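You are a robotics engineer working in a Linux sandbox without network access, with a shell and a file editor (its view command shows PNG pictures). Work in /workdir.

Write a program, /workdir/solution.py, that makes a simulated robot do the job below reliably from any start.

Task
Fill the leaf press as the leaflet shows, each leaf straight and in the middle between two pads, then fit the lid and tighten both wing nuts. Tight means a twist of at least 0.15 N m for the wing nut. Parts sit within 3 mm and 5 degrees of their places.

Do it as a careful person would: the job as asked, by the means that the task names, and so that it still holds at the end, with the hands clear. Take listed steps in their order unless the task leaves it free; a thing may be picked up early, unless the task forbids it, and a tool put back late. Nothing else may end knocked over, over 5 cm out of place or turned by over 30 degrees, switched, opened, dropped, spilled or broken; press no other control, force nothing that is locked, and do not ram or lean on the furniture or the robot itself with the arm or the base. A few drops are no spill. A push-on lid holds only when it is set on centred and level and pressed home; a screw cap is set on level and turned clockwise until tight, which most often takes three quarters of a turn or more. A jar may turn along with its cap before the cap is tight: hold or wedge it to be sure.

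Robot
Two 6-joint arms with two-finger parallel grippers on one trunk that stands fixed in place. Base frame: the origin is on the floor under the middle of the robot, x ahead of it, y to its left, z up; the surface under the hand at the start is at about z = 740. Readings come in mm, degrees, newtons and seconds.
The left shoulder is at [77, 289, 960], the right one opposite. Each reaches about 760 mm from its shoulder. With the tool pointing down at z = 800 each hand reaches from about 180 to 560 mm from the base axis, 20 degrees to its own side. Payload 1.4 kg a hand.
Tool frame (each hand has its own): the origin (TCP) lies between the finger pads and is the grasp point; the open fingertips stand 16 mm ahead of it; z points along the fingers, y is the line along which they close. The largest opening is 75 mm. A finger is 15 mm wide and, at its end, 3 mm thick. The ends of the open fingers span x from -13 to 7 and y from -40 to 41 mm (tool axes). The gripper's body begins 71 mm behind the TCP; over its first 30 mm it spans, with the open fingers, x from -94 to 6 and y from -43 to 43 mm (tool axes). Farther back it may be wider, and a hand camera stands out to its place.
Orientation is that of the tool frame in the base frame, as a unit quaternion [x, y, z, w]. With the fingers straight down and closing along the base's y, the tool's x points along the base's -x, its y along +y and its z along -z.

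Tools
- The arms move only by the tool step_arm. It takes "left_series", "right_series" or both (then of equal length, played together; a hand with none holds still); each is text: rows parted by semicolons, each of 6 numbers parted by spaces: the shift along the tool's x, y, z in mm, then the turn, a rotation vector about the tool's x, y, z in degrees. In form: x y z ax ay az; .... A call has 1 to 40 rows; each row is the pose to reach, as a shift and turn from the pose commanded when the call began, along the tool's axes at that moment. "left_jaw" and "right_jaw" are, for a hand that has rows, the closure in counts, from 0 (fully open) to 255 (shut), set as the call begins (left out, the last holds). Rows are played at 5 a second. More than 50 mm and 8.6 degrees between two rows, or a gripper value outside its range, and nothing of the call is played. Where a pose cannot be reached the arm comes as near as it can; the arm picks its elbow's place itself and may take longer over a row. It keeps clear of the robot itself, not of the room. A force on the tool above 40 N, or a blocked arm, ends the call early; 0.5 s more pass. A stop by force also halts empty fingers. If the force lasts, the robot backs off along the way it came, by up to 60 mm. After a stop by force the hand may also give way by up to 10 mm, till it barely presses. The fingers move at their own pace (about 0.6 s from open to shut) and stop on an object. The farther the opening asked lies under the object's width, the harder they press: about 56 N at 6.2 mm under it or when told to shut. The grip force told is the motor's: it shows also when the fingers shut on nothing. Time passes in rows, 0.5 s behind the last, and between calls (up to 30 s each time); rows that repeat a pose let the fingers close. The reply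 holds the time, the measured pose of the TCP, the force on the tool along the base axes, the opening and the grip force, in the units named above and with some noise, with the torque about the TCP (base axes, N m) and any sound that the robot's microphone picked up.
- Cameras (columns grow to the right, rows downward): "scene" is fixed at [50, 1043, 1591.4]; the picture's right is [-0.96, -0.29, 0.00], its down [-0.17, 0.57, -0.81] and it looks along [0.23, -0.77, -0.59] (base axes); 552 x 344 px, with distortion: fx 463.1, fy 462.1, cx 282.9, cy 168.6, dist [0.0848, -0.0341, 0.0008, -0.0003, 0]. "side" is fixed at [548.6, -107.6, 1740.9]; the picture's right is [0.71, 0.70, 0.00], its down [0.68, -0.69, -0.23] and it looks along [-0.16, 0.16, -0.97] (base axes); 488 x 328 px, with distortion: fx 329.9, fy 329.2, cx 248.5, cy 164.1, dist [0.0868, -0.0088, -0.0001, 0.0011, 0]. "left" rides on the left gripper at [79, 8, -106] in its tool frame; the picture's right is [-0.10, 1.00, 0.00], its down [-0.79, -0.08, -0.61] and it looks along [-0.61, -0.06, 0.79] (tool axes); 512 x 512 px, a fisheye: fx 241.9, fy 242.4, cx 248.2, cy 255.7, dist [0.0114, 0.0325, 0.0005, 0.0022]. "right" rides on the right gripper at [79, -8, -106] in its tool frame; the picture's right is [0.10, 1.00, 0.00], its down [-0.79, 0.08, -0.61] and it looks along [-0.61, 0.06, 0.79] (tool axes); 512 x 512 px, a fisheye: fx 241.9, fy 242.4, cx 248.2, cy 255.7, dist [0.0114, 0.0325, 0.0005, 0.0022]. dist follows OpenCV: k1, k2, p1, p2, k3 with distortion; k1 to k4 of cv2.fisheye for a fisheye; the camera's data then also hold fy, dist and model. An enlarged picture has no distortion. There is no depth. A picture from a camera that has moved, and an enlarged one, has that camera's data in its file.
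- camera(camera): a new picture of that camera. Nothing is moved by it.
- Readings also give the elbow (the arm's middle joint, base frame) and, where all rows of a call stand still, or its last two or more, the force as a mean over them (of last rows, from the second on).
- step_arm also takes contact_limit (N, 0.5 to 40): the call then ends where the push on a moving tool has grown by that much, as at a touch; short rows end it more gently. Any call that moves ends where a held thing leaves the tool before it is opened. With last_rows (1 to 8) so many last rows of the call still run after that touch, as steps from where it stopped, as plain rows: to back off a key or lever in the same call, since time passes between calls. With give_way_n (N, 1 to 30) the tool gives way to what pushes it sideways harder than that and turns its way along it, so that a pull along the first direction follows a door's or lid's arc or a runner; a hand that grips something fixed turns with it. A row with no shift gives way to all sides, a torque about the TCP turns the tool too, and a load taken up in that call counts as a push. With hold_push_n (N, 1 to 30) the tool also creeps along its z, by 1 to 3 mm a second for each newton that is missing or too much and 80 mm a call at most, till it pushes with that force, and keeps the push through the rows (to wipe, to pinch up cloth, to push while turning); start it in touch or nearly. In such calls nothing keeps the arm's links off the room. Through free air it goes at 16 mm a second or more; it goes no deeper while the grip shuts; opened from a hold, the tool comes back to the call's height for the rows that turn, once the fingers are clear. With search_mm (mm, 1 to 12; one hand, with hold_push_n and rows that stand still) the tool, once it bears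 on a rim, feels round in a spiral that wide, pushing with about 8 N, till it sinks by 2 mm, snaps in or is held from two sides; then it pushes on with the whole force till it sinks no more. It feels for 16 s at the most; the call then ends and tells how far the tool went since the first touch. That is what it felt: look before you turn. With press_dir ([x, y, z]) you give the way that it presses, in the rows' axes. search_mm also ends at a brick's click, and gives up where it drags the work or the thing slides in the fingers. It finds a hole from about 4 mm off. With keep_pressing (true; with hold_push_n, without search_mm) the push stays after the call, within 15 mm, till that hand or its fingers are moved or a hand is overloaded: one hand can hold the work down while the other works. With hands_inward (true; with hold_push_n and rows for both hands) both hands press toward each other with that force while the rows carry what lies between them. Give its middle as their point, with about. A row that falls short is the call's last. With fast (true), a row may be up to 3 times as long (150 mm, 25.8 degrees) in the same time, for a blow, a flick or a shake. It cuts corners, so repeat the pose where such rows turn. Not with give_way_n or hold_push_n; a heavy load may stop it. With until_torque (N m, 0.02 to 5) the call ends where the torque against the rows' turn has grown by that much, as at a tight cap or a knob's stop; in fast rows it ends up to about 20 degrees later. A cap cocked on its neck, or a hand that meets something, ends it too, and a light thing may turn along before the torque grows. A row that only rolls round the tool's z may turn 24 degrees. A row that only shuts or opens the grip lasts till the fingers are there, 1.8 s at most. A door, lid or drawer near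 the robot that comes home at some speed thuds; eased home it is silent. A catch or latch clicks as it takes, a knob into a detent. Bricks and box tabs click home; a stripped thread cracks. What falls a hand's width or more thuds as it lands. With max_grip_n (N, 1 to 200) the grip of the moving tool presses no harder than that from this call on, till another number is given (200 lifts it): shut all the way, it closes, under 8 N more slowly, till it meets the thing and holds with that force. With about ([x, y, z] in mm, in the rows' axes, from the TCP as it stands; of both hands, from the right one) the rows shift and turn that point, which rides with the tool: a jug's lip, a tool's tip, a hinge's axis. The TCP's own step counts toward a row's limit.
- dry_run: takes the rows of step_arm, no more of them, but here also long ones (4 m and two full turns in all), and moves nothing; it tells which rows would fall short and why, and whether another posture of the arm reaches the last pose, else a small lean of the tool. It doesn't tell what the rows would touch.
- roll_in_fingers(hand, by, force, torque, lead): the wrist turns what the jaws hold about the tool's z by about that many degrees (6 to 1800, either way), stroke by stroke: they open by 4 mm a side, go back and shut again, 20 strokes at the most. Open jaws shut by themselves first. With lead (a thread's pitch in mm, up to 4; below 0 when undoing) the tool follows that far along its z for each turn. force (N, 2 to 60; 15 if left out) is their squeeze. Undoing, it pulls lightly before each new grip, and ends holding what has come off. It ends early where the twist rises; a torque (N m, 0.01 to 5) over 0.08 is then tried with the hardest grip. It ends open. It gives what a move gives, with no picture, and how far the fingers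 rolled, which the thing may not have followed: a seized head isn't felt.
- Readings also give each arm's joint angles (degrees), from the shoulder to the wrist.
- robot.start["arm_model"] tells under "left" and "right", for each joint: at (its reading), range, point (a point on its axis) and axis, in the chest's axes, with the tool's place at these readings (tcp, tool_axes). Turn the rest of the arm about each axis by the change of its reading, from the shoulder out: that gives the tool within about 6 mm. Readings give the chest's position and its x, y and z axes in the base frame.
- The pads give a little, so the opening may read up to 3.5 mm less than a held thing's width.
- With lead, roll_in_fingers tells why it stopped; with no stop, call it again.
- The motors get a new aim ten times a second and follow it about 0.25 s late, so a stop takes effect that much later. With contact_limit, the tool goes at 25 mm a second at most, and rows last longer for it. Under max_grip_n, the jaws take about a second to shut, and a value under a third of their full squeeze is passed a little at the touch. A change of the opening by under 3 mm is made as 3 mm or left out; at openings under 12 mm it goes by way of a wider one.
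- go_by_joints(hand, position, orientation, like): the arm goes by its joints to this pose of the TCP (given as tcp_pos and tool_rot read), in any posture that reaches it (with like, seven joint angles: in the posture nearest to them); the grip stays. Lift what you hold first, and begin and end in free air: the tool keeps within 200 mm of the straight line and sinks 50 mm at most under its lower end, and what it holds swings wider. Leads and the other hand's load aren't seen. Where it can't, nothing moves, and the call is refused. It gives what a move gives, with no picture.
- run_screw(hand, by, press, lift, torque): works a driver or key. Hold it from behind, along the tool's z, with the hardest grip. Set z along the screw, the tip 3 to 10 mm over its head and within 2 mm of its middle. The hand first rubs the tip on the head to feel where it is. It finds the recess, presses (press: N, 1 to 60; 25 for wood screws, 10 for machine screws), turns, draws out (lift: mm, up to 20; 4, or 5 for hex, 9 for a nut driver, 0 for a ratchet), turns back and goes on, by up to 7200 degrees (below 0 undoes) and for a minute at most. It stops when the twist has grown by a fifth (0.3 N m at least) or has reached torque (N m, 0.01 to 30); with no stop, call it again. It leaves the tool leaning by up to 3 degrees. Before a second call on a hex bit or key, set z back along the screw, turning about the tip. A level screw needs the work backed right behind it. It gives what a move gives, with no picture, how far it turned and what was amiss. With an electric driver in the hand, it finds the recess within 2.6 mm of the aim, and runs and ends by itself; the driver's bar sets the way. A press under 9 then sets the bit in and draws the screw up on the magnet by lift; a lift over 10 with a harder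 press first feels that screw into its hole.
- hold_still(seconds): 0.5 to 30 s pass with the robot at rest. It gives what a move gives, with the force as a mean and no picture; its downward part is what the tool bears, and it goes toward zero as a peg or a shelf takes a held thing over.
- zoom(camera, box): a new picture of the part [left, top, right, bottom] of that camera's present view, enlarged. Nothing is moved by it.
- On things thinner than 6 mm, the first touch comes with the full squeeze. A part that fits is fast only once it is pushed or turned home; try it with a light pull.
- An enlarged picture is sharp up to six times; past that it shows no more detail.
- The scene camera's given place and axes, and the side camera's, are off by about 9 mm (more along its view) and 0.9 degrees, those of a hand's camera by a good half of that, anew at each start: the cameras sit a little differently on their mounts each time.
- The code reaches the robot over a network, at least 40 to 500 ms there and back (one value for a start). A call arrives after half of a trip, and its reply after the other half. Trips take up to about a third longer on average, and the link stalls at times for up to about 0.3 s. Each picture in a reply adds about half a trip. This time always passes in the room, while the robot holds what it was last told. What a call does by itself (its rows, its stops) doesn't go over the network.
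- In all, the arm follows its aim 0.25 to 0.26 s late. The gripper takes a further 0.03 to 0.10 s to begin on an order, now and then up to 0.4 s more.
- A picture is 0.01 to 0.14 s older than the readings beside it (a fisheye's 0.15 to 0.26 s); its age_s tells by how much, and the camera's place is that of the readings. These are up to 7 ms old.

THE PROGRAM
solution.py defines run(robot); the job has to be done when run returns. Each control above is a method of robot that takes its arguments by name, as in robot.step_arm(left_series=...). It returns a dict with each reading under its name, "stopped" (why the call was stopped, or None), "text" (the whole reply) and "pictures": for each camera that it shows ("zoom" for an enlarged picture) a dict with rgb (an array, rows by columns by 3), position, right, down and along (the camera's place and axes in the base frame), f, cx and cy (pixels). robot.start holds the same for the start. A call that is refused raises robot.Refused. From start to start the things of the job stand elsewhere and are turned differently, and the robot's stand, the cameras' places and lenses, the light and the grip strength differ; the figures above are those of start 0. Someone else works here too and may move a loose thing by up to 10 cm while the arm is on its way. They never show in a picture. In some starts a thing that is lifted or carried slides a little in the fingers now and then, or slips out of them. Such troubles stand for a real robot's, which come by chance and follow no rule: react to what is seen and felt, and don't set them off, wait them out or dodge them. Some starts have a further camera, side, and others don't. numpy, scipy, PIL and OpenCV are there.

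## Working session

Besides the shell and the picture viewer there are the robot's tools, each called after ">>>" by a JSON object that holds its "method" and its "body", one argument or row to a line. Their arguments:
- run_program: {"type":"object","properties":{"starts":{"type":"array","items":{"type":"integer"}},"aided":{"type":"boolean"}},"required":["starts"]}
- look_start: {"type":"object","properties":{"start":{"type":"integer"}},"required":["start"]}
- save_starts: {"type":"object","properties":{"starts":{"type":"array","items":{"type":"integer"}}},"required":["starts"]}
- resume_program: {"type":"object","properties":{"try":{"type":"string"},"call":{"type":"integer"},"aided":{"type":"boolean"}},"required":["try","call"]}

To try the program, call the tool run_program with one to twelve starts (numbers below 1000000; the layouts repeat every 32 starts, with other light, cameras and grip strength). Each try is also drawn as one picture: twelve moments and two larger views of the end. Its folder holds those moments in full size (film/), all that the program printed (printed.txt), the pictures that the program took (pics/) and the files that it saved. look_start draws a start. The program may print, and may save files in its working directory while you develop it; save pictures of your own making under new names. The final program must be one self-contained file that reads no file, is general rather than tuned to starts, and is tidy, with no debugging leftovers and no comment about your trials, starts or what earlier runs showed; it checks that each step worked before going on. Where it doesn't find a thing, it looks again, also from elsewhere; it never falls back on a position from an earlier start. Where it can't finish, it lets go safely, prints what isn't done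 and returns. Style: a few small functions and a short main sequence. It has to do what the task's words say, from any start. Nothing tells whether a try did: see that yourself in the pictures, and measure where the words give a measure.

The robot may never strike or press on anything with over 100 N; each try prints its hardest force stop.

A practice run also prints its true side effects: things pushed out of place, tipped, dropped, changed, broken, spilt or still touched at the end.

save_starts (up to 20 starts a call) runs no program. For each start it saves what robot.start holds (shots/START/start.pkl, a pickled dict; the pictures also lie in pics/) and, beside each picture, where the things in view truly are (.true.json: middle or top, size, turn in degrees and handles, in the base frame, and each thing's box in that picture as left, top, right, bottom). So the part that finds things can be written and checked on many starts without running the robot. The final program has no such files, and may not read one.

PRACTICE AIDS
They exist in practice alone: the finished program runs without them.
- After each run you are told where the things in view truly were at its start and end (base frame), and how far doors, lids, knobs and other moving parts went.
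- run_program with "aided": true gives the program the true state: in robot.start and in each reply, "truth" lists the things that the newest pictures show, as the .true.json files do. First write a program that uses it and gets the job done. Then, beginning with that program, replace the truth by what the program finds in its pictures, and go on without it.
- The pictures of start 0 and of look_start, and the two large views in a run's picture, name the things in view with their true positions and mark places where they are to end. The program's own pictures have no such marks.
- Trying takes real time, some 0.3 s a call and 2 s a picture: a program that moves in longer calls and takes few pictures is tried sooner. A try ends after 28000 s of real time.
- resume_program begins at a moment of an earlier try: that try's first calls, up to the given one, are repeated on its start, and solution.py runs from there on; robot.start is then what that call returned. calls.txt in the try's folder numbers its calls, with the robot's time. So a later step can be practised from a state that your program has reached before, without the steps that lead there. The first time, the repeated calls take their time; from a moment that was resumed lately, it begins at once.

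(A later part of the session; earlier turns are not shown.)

```bash
cd /workdir && cat src/c_vision.py
```

```text
# ---------------------------------------------------------------- pictures

class View:
    """A picture together with the best known pose of the camera that took it."""

    def __init__(self, picture, camera, blockers=()):
        self.lens, self.camera = picture, camera
        self.rgb = cv2.GaussianBlur(picture["rgb"].astype(np.float32), (0, 0), 0.7)
        self.size = np.array(self.rgb.shape[1::-1])
        self.blind = self.cover(blockers, grow=3)
        if picture.get("model") == "fisheye":
            self.blind |= cv2.dilate((self.rgb.max(-1) < 8).astype(np.uint8), np.ones((5, 5)))

    def pixels(self, points):
        X = carry(inv(self.camera), points)
        lens = self.lens
        if lens.get("model") == "fisheye":
            radius = np.hypot(X[..., 0], X[..., 1]) + 1e-9
            angle = np.minimum(np.arctan2(radius, X[..., 2]), 1.5)
            scale = angle * np.polyval([*lens["dist"][::-1], 1], angle ** 2) / radius
        else:
            scale = 1 / np.maximum(X[..., 2], 5)
        return X[..., :2] * scale[..., None] * [lens["f"], lens.get("fy", lens["f"])] + [lens["cx"], lens["cy"]]

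    def ground(self, uv, z):
        """The point at this height that a pixel of an enlarged picture shows."""
        ray = self.camera[:3, :3] @ np.r_[(uv - [self.lens["cx"], self.lens["cy"]]) / self.lens["f"], 1]
        return self.camera[:3, 3] + ray * (z - self.camera[2, 3]) / ray[2]

    def ring(self, points):
        """Those corners of a convex piece that make up its silhouette, in order."""
        X = carry(inv(self.camera), points)
        flat = X[:, :2] / np.maximum(X[:, 2:], 5)
        return cv2.convexHull(flat.astype(np.float32), returnPoints=False)[:, 0]

    def cover(self, pieces, grow=0):
        """The pixels that these convex pieces cover."""
        mask = np.zeros(self.rgb.shape[:2], np.uint8)
        for piece in pieces:
            outline = self.pixels(along_ring(piece[self.ring(piece)], 4)[0])
            cv2.fillPoly(mask, [np.round(np.clip(outline, -9999, 9999)).astype(np.int32)], 1)
        return cv2.dilate(mask, np.ones((2 * grow + 1, 2 * grow + 1))) if grow else mask

    def within(self, uv, margin=2):
        return np.all((uv >= margin) & (uv <= self.size - 1 - margin), axis=-1)

    def sees(self, uv):
        return self.within(uv) & (sample(self.blind, uv, cv2.INTER_NEAREST) == 0)

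    def mm_per_pixel(self, points):
        X = carry(inv(self.camera), points)
        return (norm(X, axis=-1) if self.lens.get("model") == "fisheye" else X[..., 2]) / self.lens["f"]


def sample(image, uv, mode=cv2.INTER_LINEAR):
    grid = np.atleast_3d(uv if uv.ndim == 3 else uv[None]).astype(np.float32)
    values = cv2.remap(image, grid, None, mode, borderMode=cv2.BORDER_REPLICATE)
    return values if uv.ndim == 3 else values[0]


def along_ring(corners, spacing, closed=True):
    """Evenly spaced points on a polygon, and its direction at each."""
    corners = np.r_[corners, corners[:1]] if closed else corners
    steps = np.diff(corners, axis=0)
    lengths = norm(steps, axis=1) + 1e-9
    ends = np.cumsum(lengths)
    count = max(12, int(ends[-1] / spacing))
    at = (np.arange(count) + 0.5) * ends[-1] / count
    side = np.searchsorted(ends, at)
    direction = steps[side] / lengths[side, None]
    return corners[side + 1] - direction * (ends[side] - at)[:, None], direction


def outline(view, shape, T):
    """Points on the shape's visible outline: place on the part, pixel, outward normal and kind."""
    posts = view.cover([carry(T, post) for post in shape.posts], grow=2)
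    solids = view.cover([carry(T, solid) for solid in shape.solids])
    found = []
    for kind, pieces in (("solid", shape.solids), ("loop", shape.loops), ("hole", shape.holes), ("post", shape.posts)):
        for piece in pieces:
            corners = piece[view.ring(carry(T, piece))] if kind in ("solid", "post") else piece
            points, direction = along_ring(corners, shape.spacing, closed=shape.material != "finger")
            uv = view.pixels(carry(T, points))
            tangent = view.pixels(carry(T, points + 0.1 * direction)) - uv
            area = cv2.contourArea(uv.astype(np.float32), oriented=True) * (-1 if kind == "hole" else 1)
            normal = np.sign(area) * tangent[:, ::-1] * [1, -1] / (norm(tangent, axis=1)[:, None] + 1e-9)
            keep = view.sees(uv)
            if kind != "post":
                keep &= sample(posts, uv, cv2.INTER_NEAREST) == 0
            if kind == "solid":
                keep &= sample(solids, uv + 2.5 * normal, cv2.INTER_NEAREST) == 0
            kinds = np.where((kind == "post") & (points[:, 2] > BOLT_TOP - 1), "tip", kind)
            found.append((points[keep], uv[keep], normal[keep], kinds[keep]))
    return [np.concatenate(column) for column in zip(*found)]


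def find_edges(view, ink, uv, normal, posts, reach):
    """How far along each normal the outline really lies, in pixels, and whether it shows at all.

    Without an ink any change of colour counts. Bare steel begins where the colour behind it first ends.
    """
    steps = np.arange(-np.ceil(reach) - 1.5, np.ceil(reach) + 1.6, 0.5)
    grid = uv[:, None] + steps[None, :, None] * normal[:, None]
    tint = sample(view.rgb, grid) @ np.array([[1.5, -1.5, 0], [0, 1, -1], [0.12, 0.12, 0.12]]).T
    if ink is None:
        drop = norm(tint[:, :-4] - tint[:, 4:], axis=2)
    else:
        profile = sample(ink, grid)
        change = np.minimum(norm(tint - tint[:, -1:], axis=2), 40)
        profile[posts] = np.maximum.accumulate(change[:, ::-1], axis=1)[posts, ::-1]
        drop = profile[:, :-4] - profile[:, 4:]
    steps = steps[2:-2]
    best = np.clip(np.argmax(drop * np.exp(-0.4 * (steps / reach) ** 2), axis=1), 1, len(steps) - 2)
    before, peak, after = (drop[np.arange(len(best)), best + i] for i in (-1, 0, 1))
    offset = steps[best] + np.clip(0.25 * (before - after) / np.minimum(before - 2 * peak + after, -1e-3), -0.5, 0.5)
    return offset, (peak > 6) & (peak >= np.maximum(before, after) - 1)


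class Fit:
    """A part's fitted pose, the share of its visible outline that matched, and that share by kind."""

    def __init__(self, pose, matched=(), kinds=(), firmness=0.0, roughness=1.0):
        self.pose, self.matched, self.kinds = pose, np.asarray(matched, bool), np.asarray(kinds)
        self.firmness, self.roughness = firmness, roughness
        self.score = self.matched.sum() / max(len(self.matched), 40)

    def share(self, kind):
        chosen = self.matched[self.kinds == kind] if len(self.kinds) else self.matched
        return chosen.sum() / max(len(chosen), 8)


def fit(view, shape, guess, spread, reach=6.0):
    """Moves the shape from the guess until its outline lies on the edges in the picture.

    spread tells how far the guess may be off, along and about the part's own axes.
    """
    ink = INKS[shape.material](*np.moveaxis(view.rgb, -1, 0)).astype(np.float32) if shape.material in INKS else None
    unshaded = np.minimum(ink, 35) if shape.material == "wood" else ink
    v, spread = np.zeros(6), np.array(spread, float)
    for search in np.maximum(np.r_[np.geomspace(max(reach, 1.0), 1.0, 6), 0.7, 0.7], 2 * shape.slop):
        points, uv, normal, kinds = outline(view, shape, guess @ from_six(v))
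        if len(points) < 15:
            return Fit(guess)
        scale = view.mm_per_pixel(carry(guess @ from_six(v), points))
        pixel = np.median(scale)
        edges = unshaded if search > 1.5 else ink
        offset, shows = find_edges(view, edges, uv, normal, np.isin(kinds, ("post", "tip")), max(search / pixel, 2))
        usable = shows & ((search < 3.6) | np.isin(kinds, ("solid", "loop")))
        target = uv + offset[:, None] * normal

        def misfit(v):
            return ((view.pixels(carry(guess @ from_six(v), points)) - target) * normal).sum(1) * scale

        noise = max(search / 5, 0.4 * pixel, shape.slop)
        for _ in range(4):
            error = misfit(v)
            slope = np.array([misfit(v + 0.01 * unit) - error for unit in np.eye(6)]).T / 0.01
            weight = usable / (1 + (error / noise) ** 2) / (1.5 * noise) ** 2
            firmness = slope.T @ (slope * weight[:, None])
            v -= np.linalg.solve(firmness + np.diag(spread ** -2), slope.T @ (weight * error) + v / spread ** 2)
    error = np.where(shows, abs(misfit(v)), 9)
    matched = error < max(0.6, 1.1 * pixel, shape.slop)
    return Fit(guess @ from_six(v), matched, kinds, firmness, np.minimum(error, 1).mean())


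def best_fit(view, shape, guesses, spread, reach=6.0, enough=0.93):
    """The best of the fits from several guesses; a good one ends the search."""
    best = Fit(guesses[0])
    for guess in guesses:
        best = max(best, fit(view, shape, guess, spread, reach), key=lambda found: found.score)
        if best.score >= enough:
            break
    return best


def roaming_fit(view, shape, guesses, spread, reach=6.0, enough=0.93):
    """The same, but it goes on from poses round the best one for as long as that helps."""
    best = best_fit(view, shape, guesses, spread, reach, enough)
    for _ in range(5):
        around = [best.pose @ from_six(share * step) for step in np.diag(spread) for share in (-0.5, 0.5)]
        found = best if best.score >= enough else best_fit(view, shape, [best.pose] + around, spread, reach, enough)
        if found.score < best.score + 0.01:
            break
        best = found
    return best


def fit_bolts(view, top, height, ends):
    """The pose of the press by its bare bolts, given the pose of the top layer, which has some play on them."""
    view.blind |= view.cover([carry(top, circle(x, HOLE_RADIUS + 0.8, height)) for x in ends])
    shape, guess = Shape("pad", posts=bolts(height, ends)), flattened(top, height * UP, TABLE + FEET + height)
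    fits = [fit(view, shape, guess @ shift(x, y), (2, 2, 1.2, 0.2, 0.2, TURNING_PLAY), reach=2.5)
            for x, y in ((0, 0), (-2, 0), (2, 0), (0, -2), (0, 2))]
    best = max(fits, key=lambda found: found.share("tip") + found.score - 0.03 * apart(found.pose, guess))
    best.firmness += np.diag([0, 0, 0, 0, 0, TURNING_PLAY ** -2])
    return best


def fit_tip(view, tip):
    """Where the flat end of a bolt is that should be at this point."""
    fits = [fit(view, BOLT_FACE, shift(*tip + [x, y, 0]), (2, 2, 0.05, 0.05, 0.05, 0.05), reach=1.2)
            for x, y in product((0, -2, 2), repeat=2)]
    best = min(fits, key=lambda found: found.roughness + 0.015 * norm(found.pose[:3, 3] - tip))
    return best.pose[:3, 3] if best.roughness < 0.24 else tip


def leaf_colour(view, shape, T):
    """The colour of the leaf that is seen at this pose."""
    r, g, _ = np.median(view.rgb[view.cover([carry(T, 0.7 * shape.points)]) > view.blind], axis=0)
    return "red" if r > 1.45 * g else "green" if r < 0.92 * g else "yellow"


def lies_open(view, kind, T):
    """Whether a leaf, or the wood of the base, shows round this pose."""
    rgb = view.rgb[view.cover([carry(T, 0.6 * RED.corners)]) > view.blind]
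    shows = colour_mask(kind.shape.material, rgb) if kind.is_leaf else rgb[:, 2] < 0.75 * rgb[:, 0]
    return shows.sum() > 0.4 * len(rgb)


def nearby(T, distance, angle, roll=0.0):
    """T and some poses round it."""
    places = [(0, 0), (1, 0), (-1, 0), (0, 1), (0, -1), (1, 1), (-1, -1), (1, -1), (-1, 1)]
    poses = [T] + [T @ level(x * distance, y * distance, 0, yaw) for x, y in places for yaw in (-angle, angle)]
    return poses + ([T @ shift(z=z) @ turn(x=x) for z in (0, -8) for x in (-roll, roll)] if roll else [])


# ---------------------------------------------------------------- the table from above

CELL = 2.0
AREA = np.stack(np.meshgrid(np.arange(110, 820, CELL), np.arange(-480, 620, CELL), indexing="ij"), axis=-1)


def from_above(view, height):
    """The picture as a map of the plane at this height over the table, and where that map is valid."""
    points = np.dstack([AREA, np.full(AREA.shape[:2], TABLE + height)])
    uv = view.pixels(points)
    sight = points - view.camera[:3, 3]
    steep = -sight[..., 2] > 0.33 * norm(sight, axis=-1)
    return sample(view.rgb, uv), view.sees(uv) & steep


def stencil(corners, yaw, radius, grow=0):
    """A flat outline, turned by yaw, as a mask on the map's cells."""
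    mask = np.zeros((2 * radius + 1, 2 * radius + 1), np.uint8)
    cells = carry(turn(z=yaw), corners)[:, 1::-1] / CELL + radius
    cv2.fillPoly(mask, [np.round(cells * 16).astype(np.int32)], 1, shift=4)
    return (cv2.dilate(mask, disc(grow / CELL)) if grow else mask).astype(np.float32)


def disc(radius):
    size = 2 * int(round(radius)) + 1
    return cv2.getStructuringElement(cv2.MORPH_ELLIPSE, (size, size))


def spot_flat(view, kind, height, bleached=False):
    """Rough poses of the flat parts of a kind that lie about this high over the table, best first."""
    rgb, valid = from_above(view, height + kind.thickness)
    own = colour_mask(kind.shape.material, rgb) | (bleached & colour_mask("pad", rgb))
    table = colour_mask("table", rgb)
    inside = np.where(own, 1, np.where(table, -1, -0.3)).astype(np.float32) * valid
    outside = np.where(own, -1, np.where(table, 1, -0.1)).astype(np.float32) * valid
    radius = int((norm(kind.corners[:, :2], axis=1).max() + 20) / CELL)
    best, best_yaw = np.full(own.shape, -1, np.float32), np.zeros(own.shape)
    for yaw in np.arange(0, 180, 6):
        body = stencil(kind.corners, yaw, radius)
        rim = stencil(kind.corners, yaw, radius, 16) - stencil(kind.corners, yaw, radius, 6)
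        filled = cv2.filter2D(inside, -1, body / body.sum(), borderType=cv2.BORDER_CONSTANT)
        clear = cv2.filter2D(outside, -1, rim / rim.sum(), borderType=cv2.BORDER_CONSTANT)
        score = np.where((filled > 0.3) & (clear > (-0.2 if kind.is_leaf else 0.15)), 0.65 * filled + 0.35 * clear, -1)
        best_yaw[score > best] = yaw
        best = np.maximum(best, score)
    poses = []
    while len(poses) < 5 and best.max() > 0.35:
        cell = np.unravel_index(np.argmax(best), best.shape)
        poses.append(level(*AREA[cell], TABLE + height, best_yaw[cell]))
        best[covered(poses[-1], *abs(kind.corners[:, :2]).max(0) + 22)] = -1
    return poses


def spot_nuts(view, press):
    """Rough places of nuts that lie on the table."""
    view.blind |= view.cover([carry(press, box(HALF_LENGTH + 6, HALF_WIDTH, 0, BOLT_TOP + 22))], grow=2)
    rgb, valid = from_above(view, 7)
    table = colour_mask("table", rgb) | ~valid
    brass = cv2.morphologyEx((colour_mask("brass", rgb) & valid).astype(np.uint8), cv2.MORPH_CLOSE, disc(2))
    count, labels, stats, _ = cv2.connectedComponentsWithStats(brass)
    places = []
    for label in range(1, count):
        if 60 < stats[label, cv2.CC_STAT_AREA] * CELL ** 2 < 900:
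            middle = AREA[labels == label].mean(0)
            distance = norm(AREA - middle, axis=-1)
            if distance[labels == label].max() < 30 and table[(distance > 24) & (distance < 36)].mean() > 0.35:
                places.append(np.r_[middle, TABLE])
    return places


def brass_middle(view, place):
    """The pixel in the middle of what looks like brass near a place."""
    uv = view.pixels(place + 8 * UP)
    brass = colour_mask("brass", view.rgb) & ~colour_mask("wood", view.rgb) & (view.blind == 0)
    rows, columns = np.nonzero(cv2.morphologyEx(brass.astype(np.uint8), cv2.MORPH_OPEN, disc(2)))
    for radius in (42, 26, 26):
        near = np.hypot(columns - uv[0], rows - uv[1]) * view.mm_per_pixel(place) < radius
        if near.sum() >= 30:
            uv = np.array([columns[near].mean(), rows[near].mean()])
    return uv


def fit_nut(view, place, yaw=0.0):
    """The nut that stands or lies near this place, which is on the surface that bears it."""
    best = Fit(shift(*place))
    for uv in (brass_middle(view, place), view.pixels(place + 8 * UP)):
        for attitude, period, rock in NUT_RESTS:
            middle = carry(attitude, [0, 0, 9])
            resting = shift(-middle[0], -middle[1], -lowest(attitude, NUT.points)) @ attitude
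            x, y, _ = view.ground(uv, place[2] + middle[2] + resting[2, 3])
            guesses = [level(x, y, place[2], yaw + more) for more in range(0, period, 20)]
            found = best_fit(view, nut_shape(resting), guesses, [6, 6, 3, rock, rock, 20], reach=4, enough=0.97)
            found.pose = found.pose @ resting
            best = max(best, found, key=lambda found: found.score)
            if best.score > 0.9:
                return best
    return best


def cells_of(points):
    index = np.round((np.asarray(points)[..., :2] - AREA[0, 0]) / CELL).astype(int)
    return tuple(np.moveaxis(np.clip(index, 0, np.array(AREA.shape[:2]) - 1), -1, 0))


def covered(T, half_length, half_width):
    """The map's cells under a level rectangle."""
    return (abs((AREA - T[:2, 3]) @ T[:2, :2]) < [half_length, half_width]).all(-1)


class Chart:
    """A map that tells where the table is bare, apart from the press."""

    def __init__(self):
        self.bare = np.zeros(AREA.shape[:2], bool)
        self.steepness = np.zeros(AREA.shape[:2])

    def update(self, view, press):
        rgb, valid = from_above(view, 10)
        points = np.dstack([AREA, np.full(valid.shape, TABLE + 10)])
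        sight = view.camera[:3, 3] - points
        steepness = sight[..., 2] / norm(sight, axis=-1)
        behind_press = sample(view.cover([carry(press, box(HALF_LENGTH + 6, HALF_WIDTH + 6, 0, BOLT_TOP + 6))], grow=2),
                              view.pixels(points), cv2.INTER_NEAREST) > 0
        steepness[behind_press] = 0.1
        fresh = valid & (steepness > np.minimum(self.steepness, 0.9))
        self.bare[fresh] = (colour_mask("table", rgb) | behind_press)[fresh]
        self.steepness[fresh] = steepness[fresh]

    def taken(self):
        return cv2.morphologyEx((~self.bare).astype(np.uint8), cv2.MORPH_OPEN, np.ones((2, 2)))

    def places(self, half_length, half_width, yaws, press=None):
        """Rows of x, y and yaw for a part of this size, with its distance to the nearest thing or table edge."""
        taken = self.taken() | (press is not None and covered(press, HALF_LENGTH, HALF_WIDTH))
        room = cv2.distanceTransform(1 - taken, cv2.DIST_L2, 5) * CELL
        body = np.array(list(product(np.linspace(-1, 1, 11) * half_length, np.linspace(-1, 1, 5) * half_width, [0])))
        middles, rows = AREA[::5, ::5].reshape(-1, 2), []
        for yaw in yaws:
            least = room[cells_of(middles[:, None] + carry(turn(z=yaw), body)[:, :2])].min(1)
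            rows.append(np.c_[middles, np.full(len(middles), yaw), least][least > 11])
        return np.vstack(rows)

    def heights(self, press=None):
        """How high the hand's body has to stay over each cell. What is large and at the back may rise steeply."""
        large = cv2.morphologyEx(self.taken(), cv2.MORPH_OPEN, disc(20))
        run = np.cumprod(large[::-1], axis=0)[::-1]
        heights = 18 * self.taken() + 1.6 * np.cumsum(run, axis=0) * CELL * (run.sum(0) * CELL < 300)
        if press is not None:
            heights[covered(press, HALF_LENGTH, HALF_WIDTH)] = BOLT_TOP + 12
        return TABLE + 3 + cv2.dilate(heights.astype(np.float32), disc(6))
```

```bash
cd /workdir && cat src/a_geometry.py src/b_shapes.py; cat dev/trace.py; cat dev/offline.py
```

```text
"""Fills a leaf press with pads and leaves, fits the lid and tightens both wing nuts.

Lengths are in mm and angles in degrees unless a name says otherwise. Poses are 4 x 4 matrices.
The arms' readings are only roughly true, so every grasp and every placing is measured with the
hand's camera, by fitting the known outline of the part to an enlarged picture.
"""
from contextlib import suppress
from itertools import islice, product

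import cv2
import numpy as np
from numpy.linalg import inv, norm
from scipy.spatial.transform import Rotation

TABLE = 740.0
UP = np.array([0.0, 0.0, 1.0])


class Trouble(Exception):
    """A step did not work out."""


# ---------------------------------------------------------------- geometry

def shift(x=0.0, y=0.0, z=0.0):
    T = np.eye(4)
    T[:3, 3] = x, y, z
    return T


def turn(x=0.0, y=0.0, z=0.0):
    """A turn given as a rotation vector."""
    T = np.eye(4)
    T[:3, :3] = cv2.Rodrigues(np.radians([x, y, z]))[0]
    return T


def from_six(v):
    return shift(*v[:3]) @ turn(*v[3:])


def to_six(T):
    return np.r_[T[:3, 3], np.degrees(cv2.Rodrigues(T[:3, :3])[0][:, 0])]


def frame(origin, axes):
    T = shift(*origin)
    T[:3, :3] = Rotation.from_matrix(np.array(axes).T).as_matrix()
    return T


def carry(T, points):
    return np.asarray(points, float) @ T[:3, :3].T + T[:3, 3]


def level(x, y, z, yaw):
    return shift(x, y, z) @ turn(z=yaw)


def yaw_of(T):
    return np.degrees(np.arctan2(T[1, 0], T[0, 0]))


def tilt_of(T):
    return np.degrees(np.arccos(np.clip(T[2, 2], -1, 1)))


def flattened(T, pivot=np.zeros(3), height=None):
    """The level pose that leaves a point of the part where T has it, or puts it at the given height."""
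    x, y, z = carry(T, pivot)
    return level(x, y, z if height is None else height, yaw_of(T)) @ shift(*-pivot)


def wrap(angle, period=360):
    return (angle + period / 2) % period - period / 2


def same_way(T, like):
    """Of the two poses of a part whose ends look alike, the one that points as another does."""
    return T @ turn(z=180 * round(wrap(yaw_of(like) - yaw_of(T)) / 180))


def apart(A, B):
    """Level distance between two poses."""
    return norm(A[:2, 3] - B[:2, 3])


def between(A, B, share):
    v = to_six(inv(A) @ B)
    return A @ from_six(v * share)


def box(x, y, low, high):
    return np.array([[i * x, j * y, z] for i in (-1, 1) for j in (-1, 1) for z in (low, high)], float)


def circle(x, radius, z, count=20):
    a = np.linspace(0, 2 * np.pi, count, endpoint=False)
    return np.c_[x + radius * np.cos(a), radius * np.sin(a), np.full(count, z)]


def cylinder(x, radius, low, high):
    return np.r_[circle(x, radius, low), circle(x, radius, high)]


def rectangle(x, y, z):
    return np.array([[x, y, z], [-x, y, z], [-x, -y, z], [x, -y, z]], float)

# ---------------------------------------------------------------- what the parts look like

HALF_LENGTH, HALF_WIDTH = 80.0, 28.0
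BOLT_X, BOLT_RADIUS, BOLT_TOP, CHAMFER, HOLE_RADIUS = 66.0, 3.0, 56.2, 0.6, 4.0
ENDS = (-BOLT_X, BOLT_X)
TURNING_PLAY = 0.7
"""How far a layer may be turned against the bolts."""
BOARD, PAD, LEAF, REST, FEET = 12.0, 4.5, 2.0, 12.0, 2.0
FULL = 2 * BOARD + 4 * PAD + 3 * LEAF
HUB_RADIUS, HUB_HEIGHT, WING_HALF = 7.5, 8.5, 1.4
WING = [(5.9, 2.2), (17.4, 7.8), (18.3, 9.2), (19.5, 17.2), (17.5, 20.1), (11.3, 20.1), (5.2, 8.1)]
NUT_RESTS = [(turn(), 180, 1), (turn(x=116), 360, 1)] + [(turn(x=90) @ turn(z=roll), 360, 5) for roll in (-17, 17)]
"""How a loose nut may rest, after what turn it looks the same again, and by how much it may rock."""
NUT_LOOKS = 0.98
"""Shiny brass loses its very edge in a picture, so a nut looks this much smaller."""
TIP, OPEN = 16.0, 75.0
PALM = box(50, 50, -160, -71) + [-44, 0, 0]
BLADES = {
    "red": [0.8, 2.9, 4.2, 5.7, 8.1, 11.1, 13.1, 13.0, 12.1, 12.8, 15.8, 18.9,
            19.2, 16.7, 14.2, 14.3, 16.1, 16.9, 14.7, 10.9, 8.0, 6.6, 4.8, 0.7],
    "yellow": [1.1, 5.1, 8.0, 10.5, 12.6, 14.5, 15.9, 17.2, 18.2, 18.8, 19.3, 19.4,
               19.3, 19.0, 18.3, 17.4, 16.3, 14.9, 13.3, 11.5, 9.4, 7.1, 4.4, 0.5],
    "green": [1.3, 7.8, 11.1, 13.7, 15.6, 17.0, 18.1, 18.8, 19.2, 19.4, 19.3, 18.9,
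              18.4, 17.7, 16.8, 15.8, 14.5, 13.1, 11.6, 9.9, 8.1, 6.1, 3.9, 0.6],
}
"""Half widths of each leaf from stem to tip, at the stations below."""
STATIONS = np.linspace(-42, 50, 24)

INKS = {
    "wood": lambda r, g, b: r - 0.8 * g,
    "pad": lambda r, g, b: 0.6 * b,
    "red": lambda r, g, b: 0.6 * (r - g),
    "yellow": lambda r, g, b: 0.6 * (g - b) + 0.15 * r,
    "green": lambda r, g, b: 0.6 * (g - b),
    "brass": lambda r, g, b: 120 * np.clip((r - b) / (np.maximum(r, g) + 20), 0.05, 0.62),
}
"""For each material, a mix of the colour channels that drops where its outline is left."""


def colour_mask(material, rgb):
    """Which pixels have the material's colour."""
    r, g, b = np.moveaxis(rgb, -1, 0)
    value = np.maximum(rgb.max(-1), 1)
    red, yellow = (r - g) / value, (g - b) / value
    table = (red < -0.035) & (yellow > 0.03) & (yellow < 0.33)
    if material == "table":
        return table
    if material == "wood":
        return (red > 0.005) & (red < 0.33) & (yellow > 0.075) & (yellow < 0.4) & (value > 105)
    if material == "pad":
        return (abs(red) < 0.1) & (abs(yellow) < 0.11) & (red + yellow < 0.17) & (value > 110) & ~table
    if material == "red":
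        return (red > 0.33) & (yellow < 0.36 * red) & (value > 90)
    if material == "yellow":
        bleached = (value > 210) & (red > -0.06) & (yellow > 0.14 + 1.3 * np.maximum(red, 0))
        return bleached | (red > 0) & (red < 0.33) & (yellow > 0.36) & (value > 120)
    if material == "green":
        return (red < -0.1) & (yellow > np.where(value > 215, 0.25, 0.34)) & (value > 70)
    return (red > -0.08) & (red < 0.45) & (red + yellow > 0.36) & (yellow > 0.24) & (value > 20)


class Shape:
    """A part's outline in its own frame, whose origin is in the middle of its underside.

    solids are convex pieces that merge into one silhouette, loops are flat outlines, holes are
    rims with the material outside, and posts are bare steel that stands in front of the rest.
    slop is how far the real outline may stray from this one.
    """

    def __init__(self, material, solids=(), loops=(), holes=(), posts=(), slop=0.0):
        self.material, self.solids, self.loops, self.holes, self.posts = material, solids, loops, holes, posts
        self.slop, self.points = slop, np.vstack([*solids, *loops, *posts])
        self.spacing = np.clip(max(norm(np.ptp(piece, axis=0)) for piece in [*solids, *loops, *posts]) / 70, 0.6, 2.5)


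def bolts(height, ends=ENDS):
    """What stands out of a press that is filled to this height."""
    return [np.r_[cylinder(x, BOLT_RADIUS, height, BOLT_TOP - CHAMFER), circle(x, BOLT_RADIUS - CHAMFER, BOLT_TOP)]
            for x in ends]


def top_shape(height):
    """A press that is filled to this height. Its layers have some play on the bolts."""
    if height == BOARD:
        return Shape("wood", solids=[box(HALF_LENGTH, HALF_WIDTH, 0, BOARD)], posts=bolts(BOARD))
    if height < FULL:
        return Shape("pad", loops=[rectangle(HALF_LENGTH, HALF_WIDTH, height)], slop=1.6)
    return Shape("wood", solids=[box(HALF_LENGTH, HALF_WIDTH, 0, FULL)], slop=1.6)


def rims(z):
    return [circle(x, HOLE_RADIUS, z) for x in ENDS]


def leaf_shape(colour):
    edge = np.c_[np.r_[-50, STATIONS], np.r_[0.7, BLADES[colour]], np.full(len(STATIONS) + 1, LEAF)]
    return Shape(colour, loops=[np.r_[edge, edge[::-1] * [1, -1, 1]]])


def nut_shape(T=np.eye(4)):
    wing = np.array([[x, y, z] for x, z in WING for y in (-WING_HALF, WING_HALF)])
    pieces = cylinder(0, HUB_RADIUS, 0, HUB_HEIGHT), wing, wing * [-1, 1, 1]
    return Shape("brass", solids=[carry(T, NUT_LOOKS * piece) for piece in pieces])


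def finger_outline(width, sign):
    """The end of one finger as the hand's camera sees it, in the tool frame."""
    edge = [(-17, 0, 0.5), (-5.5, 0, 15.8), (5, 0, 15.8), (6, 1.6, 16), (6, 3, 14.2), (6, 5, 2.5), (6, 7.3, -10)]
    return (np.array(edge) + [0, width / 2, 0]) * [1, sign, 1]


def finger_solid(width, sign):
    corners = [(-5.5, 0, 16), (6, 0, 16), (6, 3, 15), (-5.5, 3, 16),
               (6, 0, -71), (6, 34, -71), (-94, 0, -71), (-94, 12, -71)]
    return (np.array(corners) + [0, width / 2, 0]) * [1, sign, 1]


def finger_backs(width):
    """Points up the outside of both fingers."""
    return np.array([(x, sign * (width / 2 + 3 + 22 * share), TIP - 96 * share) for sign in (-1, 1)
                     for share in np.linspace(0, 1, 7) for x in (6, -6 - 44 * share)])


def fingertips(width):
    return box(5.75, width / 2 + 1.5, TIP, TIP)


def lowest(T, points):
    return carry(T, points)[:, 2].min()


def hull(width):
    """Points on the gripper's body, wrist, camera and the camera's line of sight, in the tool frame."""
    pieces = ((min(width / 2 + 14, 45), [(-60, -28), (-91, -46), (-45, -71), (6, -71)]),
              (45, [(-94, -100), (-94, -150), (-94, -210), (6, -150)]),
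              (18, [(30, -45), (45, -95), (89, -96), (104, -116)]))
    return np.array([(x, y, z) for half, side in pieces for y in np.linspace(-half, half, 4) for x, z in side])


class Kind:
    """One sort of flat part: how it looks, how it is held, and on which side to look for it first."""

    def __init__(self, name, shape, thickness, width, squeeze, depth, side):
        self.name, self.shape, self.thickness, self.side = name, shape, thickness, side
        self.width, self.squeeze, self.depth = width, squeeze, depth
        self.is_leaf = shape.material in BLADES
        self.corners = shape.loops[0] if self.is_leaf else rectangle(HALF_LENGTH, HALF_WIDTH, 0)


BASE = Kind("press base", top_shape(BOARD), BOARD, 56, squeeze=30, depth=0.5, side=0)
LID = Kind("lid", Shape("wood", solids=[box(HALF_LENGTH, HALF_WIDTH, 0, BOARD)], holes=rims(BOARD)),
           BOARD, 56, squeeze=30, depth=2, side=-1)
BLOTTER = Kind("pad", Shape("pad", loops=[rectangle(HALF_LENGTH, HALF_WIDTH, PAD)], holes=rims(PAD)),
               PAD, 56, squeeze=15, depth=7, side=1)
RED, YELLOW, GREEN = (Kind(colour + " leaf", leaf_shape(colour), LEAF, 40, squeeze=6, depth=7, side=-1)
                      for colour in BLADES)
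BOLT_FACE = Shape("steel", loops=[circle(0, 1.95, 0)])
LAYERS = [BLOTTER, RED, BLOTTER, YELLOW, BLOTTER, GREEN, BLOTTER, LID]
NUT = nut_shape()

import pickle,time,sys,re
np.set_printoptions(suppress=True,linewidth=190,precision=2)
NOW=[0.0,0]
def P(T): return 'None' if T is None else '(%.1f %.1f %.1f y%.1f t%.1f)'%(*T[:3,3],yaw_of(T),tilt_of(T))
_print=print
def log(*a):
    with open('log.txt','a') as f: _print('[%.0f p%d]'%tuple(NOW),*a,file=f)
def print(*a): log(*a); _print('[%.0f]'%NOW[0],' '.join(map(str,a))[:110])
def after(owner,name,report):
    f=owner[name] if isinstance(owner,dict) else getattr(owner,name)
    def g(*a,**k):
        try: r=f(*a,**k)
        except Trouble as e:
            if not getattr(e,'told',0): log('TROUBLE in',name,':',e); e.told=1
            raise
        s=report(r,*a,**k)
        if s: log(name,s)
        return r
    g.__name__=name
    owner.__setitem__(name,g) if isinstance(owner,dict) else setattr(owner,name,g)
LAST=[None,0,0]
def _bf(r,view,shape,guesses,spread,*a,**k):
    if not k.get('keep') and (LAST[0] is None or LAST[1]!=NOW[1] or LAST[2] is not shape or r.score>LAST[0].score): LAST[:]=r,NOW[1],shape
    with open('fits.pkl','ab') as f: pickle.dump(dict(n=NOW[1],lens={k:v for k,v in view.lens.items() if k!='rgb'},camera=view.camera,blind=np.packbits(view.blind),shape=vars(shape),guess=guesses[0],spread=spread,pose=r.pose,matched=r.matched,score=r.score),f)
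after(globals(),'best_fit',_bf)
def _note(r,arm,reply,*a):
    NOW[0]=reply['t']
    if reply.get('stopped'): return arm.side+' STOP '+reply['stopped'][:150]
    x=[l[:200] for l in reply.get('text','').split('\n') if re.search('sound|heard|microphone|note|thud|click|crack',l)]
    if x: return str(x)
after(Arm,'note',_note)
def _pic(r,*a,**k): NOW[1]+=1
after(Arm,'look',_pic); after(Arm,'look_closely',_pic)
def sc(): f=LAST[0]; return 's%.2f r%.2f post%.2f hole%.2f'%(f.score,f.roughness,f.share('post'),f.share('hole'))
after(Cell,'sight',lambda r,c,arm,kind,g,*a,**k:f'{arm.side} {kind.name} {P(g)} -> {P(r)} {sc()}')
BL=[None]
def _fb(r,view,top,h,ends):
    BL[0]=r; _bf(r,view,Shape("pad",posts=bolts(h,ends)),[r.pose],None,keep=1)
after(globals(),'fit_bolts',_fb)
def _sp(r,c,arm,*a,**k):
    b,BL[0]=BL[0],None
    return f'{arm.side} {"MISSED" if r is None else P(c.press)} top{P(LAST[0].pose)} s{LAST[0].score:.2f} '+('post%.2f'%LAST[0].share('post') if b is None else 'bolts %.2f tip%.2f off%s'%(b.score,b.share('tip'),to_six(inv(b.pose)@LAST[0].pose)[[0,1,2,5]].round(1)))
after(Cell,'sight_press',_sp)
after(Arm,'find_fingers',lambda r,arm:f'{arm.side} {to_six(r.pose)} {r.score:.2f}')
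after(Arm,'measure_load',lambda r,arm,shape,g,*a,**k:f'{to_six(inv(g)@r)} w{arm.width} {sc()}')
G=globals()
after(G,'plan_move',lambda r,c,kind,pose,goals,*a,**k:f'{kind.name} {P(pose)} '+('NONE' if r is None else f'{r[0].side} at{r[1][0,3]:.0f} tilt{np.degrees(np.arctan2(r[1][0,2],-r[1][2,2])):.0f} -> {P(r[2])}'))
after(G,'pick',lambda r,c,arm,kind,*a:f'{kind.name} '+('MOVED' if r is None else f'w{arm.width}'))
after(G,'rake',lambda r,c,kind,pose:f'{kind.name} {P(pose)} -> {P(r)}')
after(G,'lies_right',lambda r,c,kind:f'{kind.name} {"OK" if r else "BAD"} {to_six(inv(places_in_press(c,kind)[0])@LAST[0].pose)} {sc()}')
after(G,'fit_tip',lambda r,v,t:str((r-t).round(1)))
after(G,'put_back',lambda r,c,arm:f'{arm.side} w{arm.width} hint{P(c.hint)}')
for n in ('thread_on','add_nuts','screw_down','look_past_load','place_press','fetch','steady','start_nut','fetch_nut','empty_hands'): after(G,n,lambda r,*a,**k:None)
after(G,'sight_nut',lambda r,c,arm,p,*a,**k:f'{arm.side} {p[:2]} -> {P(r)}')
after(G,'sight_upright_nut',lambda r,arm,p,*a:f'{arm.side} {P(r)} off {(r[:3,3]-p).round(1)} s{LAST[0].score:.2f}')
after(Cell,'fit_stack',lambda r,c,arm,*a,**k:f'{arm.side} {P(LAST[0].pose)} s{LAST[0].score:.2f}' if k else None)
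after(Arm,'travel',lambda r,arm,T,*a,**k:f'{arm.side} off {(arm.pose[:3,3]-T[:3,3]).round(1)} q{arm.q.round()}' if norm(arm.pose[:3,3]-T[:3,3])>8 else None)
after(G,'check_nut',lambda r,c,arm,e:f'{arm.side} {e} OK')
after(G,'side_view_error',lambda r,*a:str(to_six(r)[[0,1,2,5]].round(1)))
after(G,'stroke',lambda r,c,arm,e,n:f'{arm.side} turns {c.nuts[e]:.2f} {"TIGHT" if r is None else P(r)}')
after(G,'lay_leaf',lambda r,c,arm,kind,held,flip:f'before release {to_six(inv(c.press@turn(z=flip)@shift(z=c.filling))@LAST[0].pose).round(1)}')
after(G,'grip_nut',lambda r,c,arm,nut,h,t,*a,**k:f'{arm.side} rel{wrap(h-yaw_of(nut)):.0f} tilt{t} '+('MOVED' if r is None else f'w{arm.width}'))
after(G,'turn_about',lambda r,arm,p,deg,*a,**k:f'{arm.side} {deg:.0f} yaw{yaw_of(arm.pose@DOWN):.0f} F{arm.force} M{arm.moment} w{arm.width}' if deg<0 else None)

CALLS=[0]
def count_calls(robot):
    class R:
        start=robot.start; Refused=robot.Refused
        def __getattr__(s,n):
            f=getattr(robot,n)
            def g(*a,**k):
                r=f(*a,**k); CALLS[0]+=1; R.last=r
                if 'truth' in r and r['truth']: R.truth=r['truth']
                return r
            return g
    return R()
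def freeze(cell):
    K=[BASE,LID,BLOTTER,RED,YELLOW,GREEN]
    d=dict(vars(cell)); arms=cell.arms
    st=dict(arms=[{k:v for k,v in vars(a).items() if k not in('robot','reply','lens')} for a in arms],marks=cell.calibration.marks,
        sightings=[(arms.index(s[0]),*s[1:]) for s in cell.calibration.sightings],bare=np.packbits(cell.chart.bare),steep=(cell.chart.steepness*100).astype(np.uint8),
        layers=[K.index(k) for k in cell.layers],parked=[arms.index(a) for a in cell.parked],steadying=None if cell.steadying is None else arms.index(cell.steadying),
        rest={k:v for k,v in d.items() if k not in('arms','left','right','calibration','chart','layers','parked','steadying')},now=list(NOW),calls=CALLS[0])
    return st
def thaw(robot,st):
    K=[BASE,LID,BLOTTER,RED,YELLOW,GREEN]
    cell=Cell.__new__(Cell); arms=[]
    for d in st['arms']:
        a=Arm.__new__(Arm); vars(a).update(d); a.robot=robot; arms.append(a); a.lens=robot.camera(camera=a.side)['pictures'][a.side]; NOW[1]+=1
    cell.arms=cell.left,cell.right=tuple(arms); cell.calibration=Calibration(cell.arms); cell.calibration.marks=st['marks']
    cell.calibration.sightings=[(arms[s[0]],*s[1:]) for s in st['sightings']]; cell.chart=Chart()
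    cell.chart.bare=np.unpackbits(st['bare'])[:cell.chart.bare.size].reshape(cell.chart.bare.shape)>0; cell.chart.steepness=st['steep']/100
    cell.layers=[K[i] for i in st['layers']]; cell.parked={arms[i] for i in st['parked']}; cell.steadying=None if st['steadying'] is None else arms[st['steadying']]
    cell.misses=0; cell.hint=None; vars(cell).update(st['rest']); CALLS[0]+=st['calls']; return cell
def show_truth(cell,names=('press','pad','leaf','lid','nut')):
    R=cell.left.robot
    if 'truth' not in R.start or not cell.layers: return
    r=R.camera(camera='scene'); NOW[1]+=1
    ts=[t for t in r['truth'] if norm(np.array(t['centre'][:2])-cell.press[:2,3])<100]
    b=[t for t in ts if t['name']=='press base']
    if not b: return
    B=level(*b[0]['centre'],b[0]['yaw']); s='base %s y%.0f |'%(b[0]['centre'][:2],b[0]['yaw'])
    for t in sorted(ts,key=lambda t:t['centre'][2]):
        if t is not b[0] and any(n in t['name'] for n in names):
            x,y,_=carry(inv(B),t['centre']); s+=' %s(%.1f %.1f %.0f y%.0f%s)'%({'blotting':'p','press':'LID'}.get(t['name'].split()[0],t['name'][:3].upper()),x,y,t['centre'][2],wrap(t['yaw']-b[0]['yaw'],180),' t%.0f'%t['tilt'] if t.get('tilt') else '')
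    log('  T',s)
after(G,'stroke',lambda r,c,*a:show_truth(c))
after(G,'steady',lambda r,c,*a:show_truth(c))
def _persist(r,step,cell,*a,**k):
    show_truth(cell)
    pickle.dump(freeze(cell),open('state_%d.pkl'%CALLS[0],'wb')); return f'== DONE {step.__name__} {getattr(a[0],"name","") if a else ""} call {CALLS[0]} cpu {time.process_time():.0f}'
after(G,'persist',_persist)
_init=Cell.__init__
Cell.__init__=lambda s,robot:_init(s,count_calls(robot))
after(Arm,'land',lambda r,arm,T:f'{arm.side} from {T[2,3]:.1f} got {r:.1f} lateral {(inv(T)@arm.pose)[:2,3].round(1)} F{arm.force}')
after(G,'seat_nut',lambda r,arm,hand,held,side:f'{arm.side} {r} at {(inv(hand)@arm.pose)[:3,3].round(1)}')
"""offline.py : load(RUN, CALL) -> a thawed cell without a robot"""
exec(open('/workdir/dev/lib.py').read())
def load(run,call):
    st=pickle.load(open(glob.glob(f'/workdir/runs/{run}*')[0]+f'/state_{call}.pkl','rb'))
    K=[BASE,LID,BLOTTER,RED,YELLOW,GREEN]
    cell=Cell.__new__(Cell); arms=[]
    for d in st['arms']:
        a=Arm.__new__(Arm); vars(a).update(d); arms.append(a)
    cell.arms=cell.left,cell.right=tuple(arms); cell.chart=Chart()
    cell.chart.bare=np.unpackbits(st['bare'])[:cell.chart.bare.size].reshape(cell.chart.bare.shape)>0; cell.chart.steepness=st['steep']/100
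    cell.layers=[K[i] for i in st['layers']]; vars(cell).update(st['rest']); cell.parked=set(); cell.steadying=None
    return cell
def P(T): return 'None' if T is None else '(%.1f %.1f %.1f y%.1f t%.1f)'%(*T[:3,3],yaw_of(T),tilt_of(T))
```

```bash
cd /workdir && ls runs/040_start62 | head -30; grep -n "DONE" runs/040_start62/log.txt | tail -5; awk '/DONE add_layer lid/{f=1} f' runs/040_start62/log.txt | cut -c1-200 | head -90
```

```text
calls.txt
film
film.png
fits.pkl
log.txt
pics
printed.txt
solution.py
state_10.pkl
state_110.pkl
state_138.pkl
state_14.pkl
state_167.pkl
state_203.pkl
state_234.pkl
state_260.pkl
state_302.pkl
state_32.pkl
state_345.pkl
state_48.pkl
state_5.pkl
state_74.pkl
state_82.pkl
99:[368 p75] persist == DONE add_layer yellow leaf call 203 cpu 24
112:[422 p84] persist == DONE add_layer pad call 234 cpu 27
129:[471 p93] persist == DONE add_layer green leaf call 260 cpu 31
146:[544 p104] persist == DONE add_layer pad call 302 cpu 35
164:[624 p115] persist == DONE add_layer lid call 345 cpu 43
[624 p115] persist == DONE add_layer lid call 345 cpu 43
[633 p117] sight_nut left [531.03  -7.59] -> (527.0 -3.0 751.3 y44.2 t114.8)
[643 p118] sight_nut right [533.38  -9.51] -> (526.1 -9.5 749.3 y43.6 t115.6)
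[659 p118] grip_nut right rel0 tilt20 w10.0
[672 p119] sight_nut right [ 462.19 -266.8 ] -> (464.1 -266.5 747.3 y6.1 t88.5)
[679 p120] sight_nut right [ 465.1  -276.48] -> (464.5 -267.4 747.2 y5.2 t92.3)
[694 p120] grip_nut right rel0 tilt0 w13.1
[705 p121] sight_nut right [ 460.1  -267.19] -> (465.1 -270.8 750.1 y-12.4 t115.6)
[711 p122] sight_nut right [ 463.18 -279.62] -> (465.5 -273.2 749.3 y-13.5 t116.8)
[723 p122] grip_nut right rel90 tilt47 w37.6
[740 p123] sight_nut right [ 457.6  -262.14] -> (461.2 -268.6 744.4 y16.4 t1.6)
[746 p124] sight_nut right [ 461.5  -268.48] -> (460.6 -268.6 742.5 y16.4 t1.6)
[756 p124] grip_nut right rel0 tilt0 w13.9
[756 p125] measure_load [ 0.88  0.26 -0.33  0.52 -0.4   0.08] w13.9 s1.00 r0.09 post0.00 hole0.00
[765 p126] sight_press right (384.6 31.9 742.1 y70.0 t0.0) top(385.0 30.9 745.2 y70.3 t1.7) s0.99 bolts 0.90 tip0.83 off[-0.8 -0.7  2.9  0.3]
[765 p127] measure_load [-0.14  0.05 -0.02  0.13  0.36  0.05] w13.9 s1.00 r0.11 post0.00 hole0.00
[765 p127] fit_tip [-0.6  0.6  0. ]
[778 p127] land right from 824.3 got 820.5 lateral [ 0.2 -0.4] F[ 0.3 -0.6  0.1]
[788 p127] land right from 823.9 got 818.2 lateral [-0.   0.2] F[-1.  -0.7 -0.3]
[788 p127] seat_nut right True at [ 2.3  0.2 -1.6]
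[795 p127] turn_about right -184 yaw-50 F[2.6 1.7 2.1] M[-0.07  0.05  0.07] w13.9
[799 p128] sight_press right (384.0 32.3 742.0 y69.7 t0.0) top(383.8 31.8 743.4 y70.0 t0.9) s0.99 bolts 0.57 tip1.00 off[-0.2 -0.2  1.   0.4]
[799 p129] sight_upright_nut right (360.7 -29.0 799.3 y131.5 t0.0) off [-0.3  0.6  3.1] s0.99
[799 p129] check_nut right -66.0 OK
[807 p131] sight_nut left [598.44  96.69] -> (595.1 92.0 752.9 y156.1 t116.0)
[812 p132] sight_nut left [598.75 100.18] -> (596.5 93.8 747.9 y156.5 t116.0)
[826 p132] grip_nut left rel-180 tilt35 w7.5
[842 p133] sight_nut left [524.1   70.83] -> (523.9 75.1 752.0 y-135.6 t116.3)
[846 p134] sight_nut left [517.69  81.52] -> (524.4 73.4 751.2 y-135.9 t115.8)
[857 p134] grip_nut left rel-180 tilt20 w7.7
[872 p135] sight_nut left [443.11 160.57] -> (448.5 160.9 745.5 y-99.7 t90.5)
[877 p136] sight_nut left [438.65 162.57] -> (447.1 159.2 748.3 y-100.4 t89.8)
[891 p136] grip_nut left rel-180 tilt0 w13.1
[905 p137] sight_nut left [443.87 149.23] -> (442.1 148.9 753.2 y-115.5 t114.3)
[910 p138] sight_nut left [433.87 152.81] -> (441.8 146.0 750.9 y-115.5 t115.2)
[921 p138] grip_nut left rel-180 tilt0 w13.3
[934 p139] sight_nut left [442.75 149.1 ] -> (445.5 150.0 752.6 y-98.6 t114.7)
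[940 p140] sight_nut left [436.48 151.37] -> (446.0 149.3 750.7 y-98.4 t115.5)
[957 p140] grip_nut left rel-180 tilt0 w12.9
[970 p141] sight_nut left [442.7  150.34] -> (442.7 148.4 752.8 y-104.6 t114.6)
[976 p142] sight_nut left [433.87 150.7 ] -> (443.3 146.9 751.2 y-104.6 t115.4)
[992 p142] grip_nut left rel-180 tilt0 w12.8
[1006 p143] sight_nut left [442.97 149.69] -> (442.6 151.3 752.9 y-105.1 t114.7)
[1012 p144] sight_nut left [433.82 153.67] -> (442.7 149.4 751.4 y-105.0 t115.4)
[1028 p144] grip_nut left rel-180 tilt0 w13.4
[1042 p145] sight_nut left [443.34 149.9 ] -> (441.4 150.7 753.0 y-107.0 t114.4)
[1047 p146] sight_nut left [432.67 153.41] -> (441.5 149.2 751.0 y-107.0 t115.5)
[1058 p146] grip_nut left rel-180 tilt0 w9.5
[1072 p147] sight_nut left [442.8  149.42] -> (449.4 151.2 747.9 y-103.5 t91.4)
[1079 p148] sight_nut left [439.68 153.44] -> (448.5 149.7 748.3 y-103.3 t90.3)
[1092 p148] grip_nut left rel-180 tilt0 w12.8
[1101 p148] TROUBLE in fetch_nut : no wing nut can be taken by its hub
[1101 p148] Trying again, because no wing nut can be taken by its hub.
[1108 p150] sight_nut left [437.79 152.26] -> (445.4 149.7 755.7 y-110.9 t114.5)
[1114 p151] sight_nut left [436.9  152.96] -> (445.3 148.8 751.4 y-110.4 t115.3)
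[1126 p151] grip_nut left rel-180 tilt0 w10.9
[1140 p152] sight_nut left [350.74 167.32] -> (349.7 170.8 751.6 y-166.9 t115.5)
[1144 p153] sight_nut left [347.63 179.6 ] -> (349.2 170.6 751.4 y-166.5 t115.5)
[1160 p153] grip_nut left rel-180 tilt0 w13.4
[1172 p154] sight_nut left [350.67 167.71] -> (353.6 168.8 751.5 y-162.2 t115.4)
[1176 p155] sight_nut left [350.82 177.43] -> (353.4 168.5 751.3 y-161.7 t115.4)
[1192 p155] grip_nut left rel-180 tilt0 w13.4
[1204 p156] sight_nut left [352.13 167.1 ] -> (350.8 171.5 751.5 y-169.2 t115.5)
[1208 p157] sight_nut left [349.1  180.33] -> (350.1 171.9 750.7 y-168.9 t115.3)
[1224 p157] grip_nut left rel-180 tilt0 w13.6
[1236 p158] sight_nut left [350.13 167.54] -> (353.0 168.5 751.3 y-164.7 t115.4)
[1240 p159] sight_nut left [350.62 177.2 ] -> (352.7 167.9 751.4 y-164.3 t115.5)
[1254 p159] grip_nut left rel-180 tilt0 w13.4
[1266 p160] sight_nut left [350.63 167.37] -> (351.5 167.4 751.9 y-160.6 t115.3)
[1270 p161] sight_nut left [348.58 175.95] -> (351.5 166.8 751.4 y-160.1 t115.4)
[1278 p161] grip_nut left rel-180 tilt0 w13.4
[1290 p162] sight_nut left [351.07 167.32] -> (349.0 171.5 751.5 y-173.1 t115.7)
[1294 p163] sight_nut left [347.95 180.48] -> (348.1 171.7 751.5 y-173.1 t115.5)
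[1310 p163] grip_nut left rel-180 tilt0 w13.4
[1322 p164] sight_nut left [350.   167.39] -> (349.5 171.3 751.6 y-170.8 t115.7)
[1325 p165] sight_nut left [348.04 180.18] -> (348.9 171.2 751.3 y-170.7 t115.5)
[1336 p165] grip_nut left rel-180 tilt0 w13.4
[1350 p166] sight_nut left [350.94 167.62] -> (355.5 168.3 751.4 y-160.4 t115.2)
[1354 p167] sight_nut left [352.51 176.87] -> (355.2 168.3 751.4 y-160.1 t115.4)
[1362 p167] grip_nut left rel-180 tilt0 w13.9
[1370 p167] TROUBLE in fetch_nut : no wing nut can be taken by its hub
[1370 p167] Trying again, because no wing nut can be taken by its hub.
[1376 p169] sight_nut left [329. 222.] -> None
[1376 p170] sight_nut left [350.72 174.62] -> (352.9 166.6 754.3 y-170.0 t115.3)
[1384 p171] sight_nut left [351.33 175.5 ] -> (351.0 166.0 751.4 y-170.0 t115.5)
[1395 p171] grip_nut left rel-180 tilt0 w13.4
[1411 p172] sight_nut left [442.61 149.58] -> (445.7 151.5 752.9 y-100.7 t114.8)
[1416 p173] sight_nut left [436.74 153.16] -> (445.7 150.1 751.2 y-100.5 t115.6)
[1431 p173] grip_nut left rel-180 tilt0 w10.5
[1444 p174] sight_nut left [442.62 149.85] -> (441.9 149.5 753.3 y-106.1 t114.6)
```

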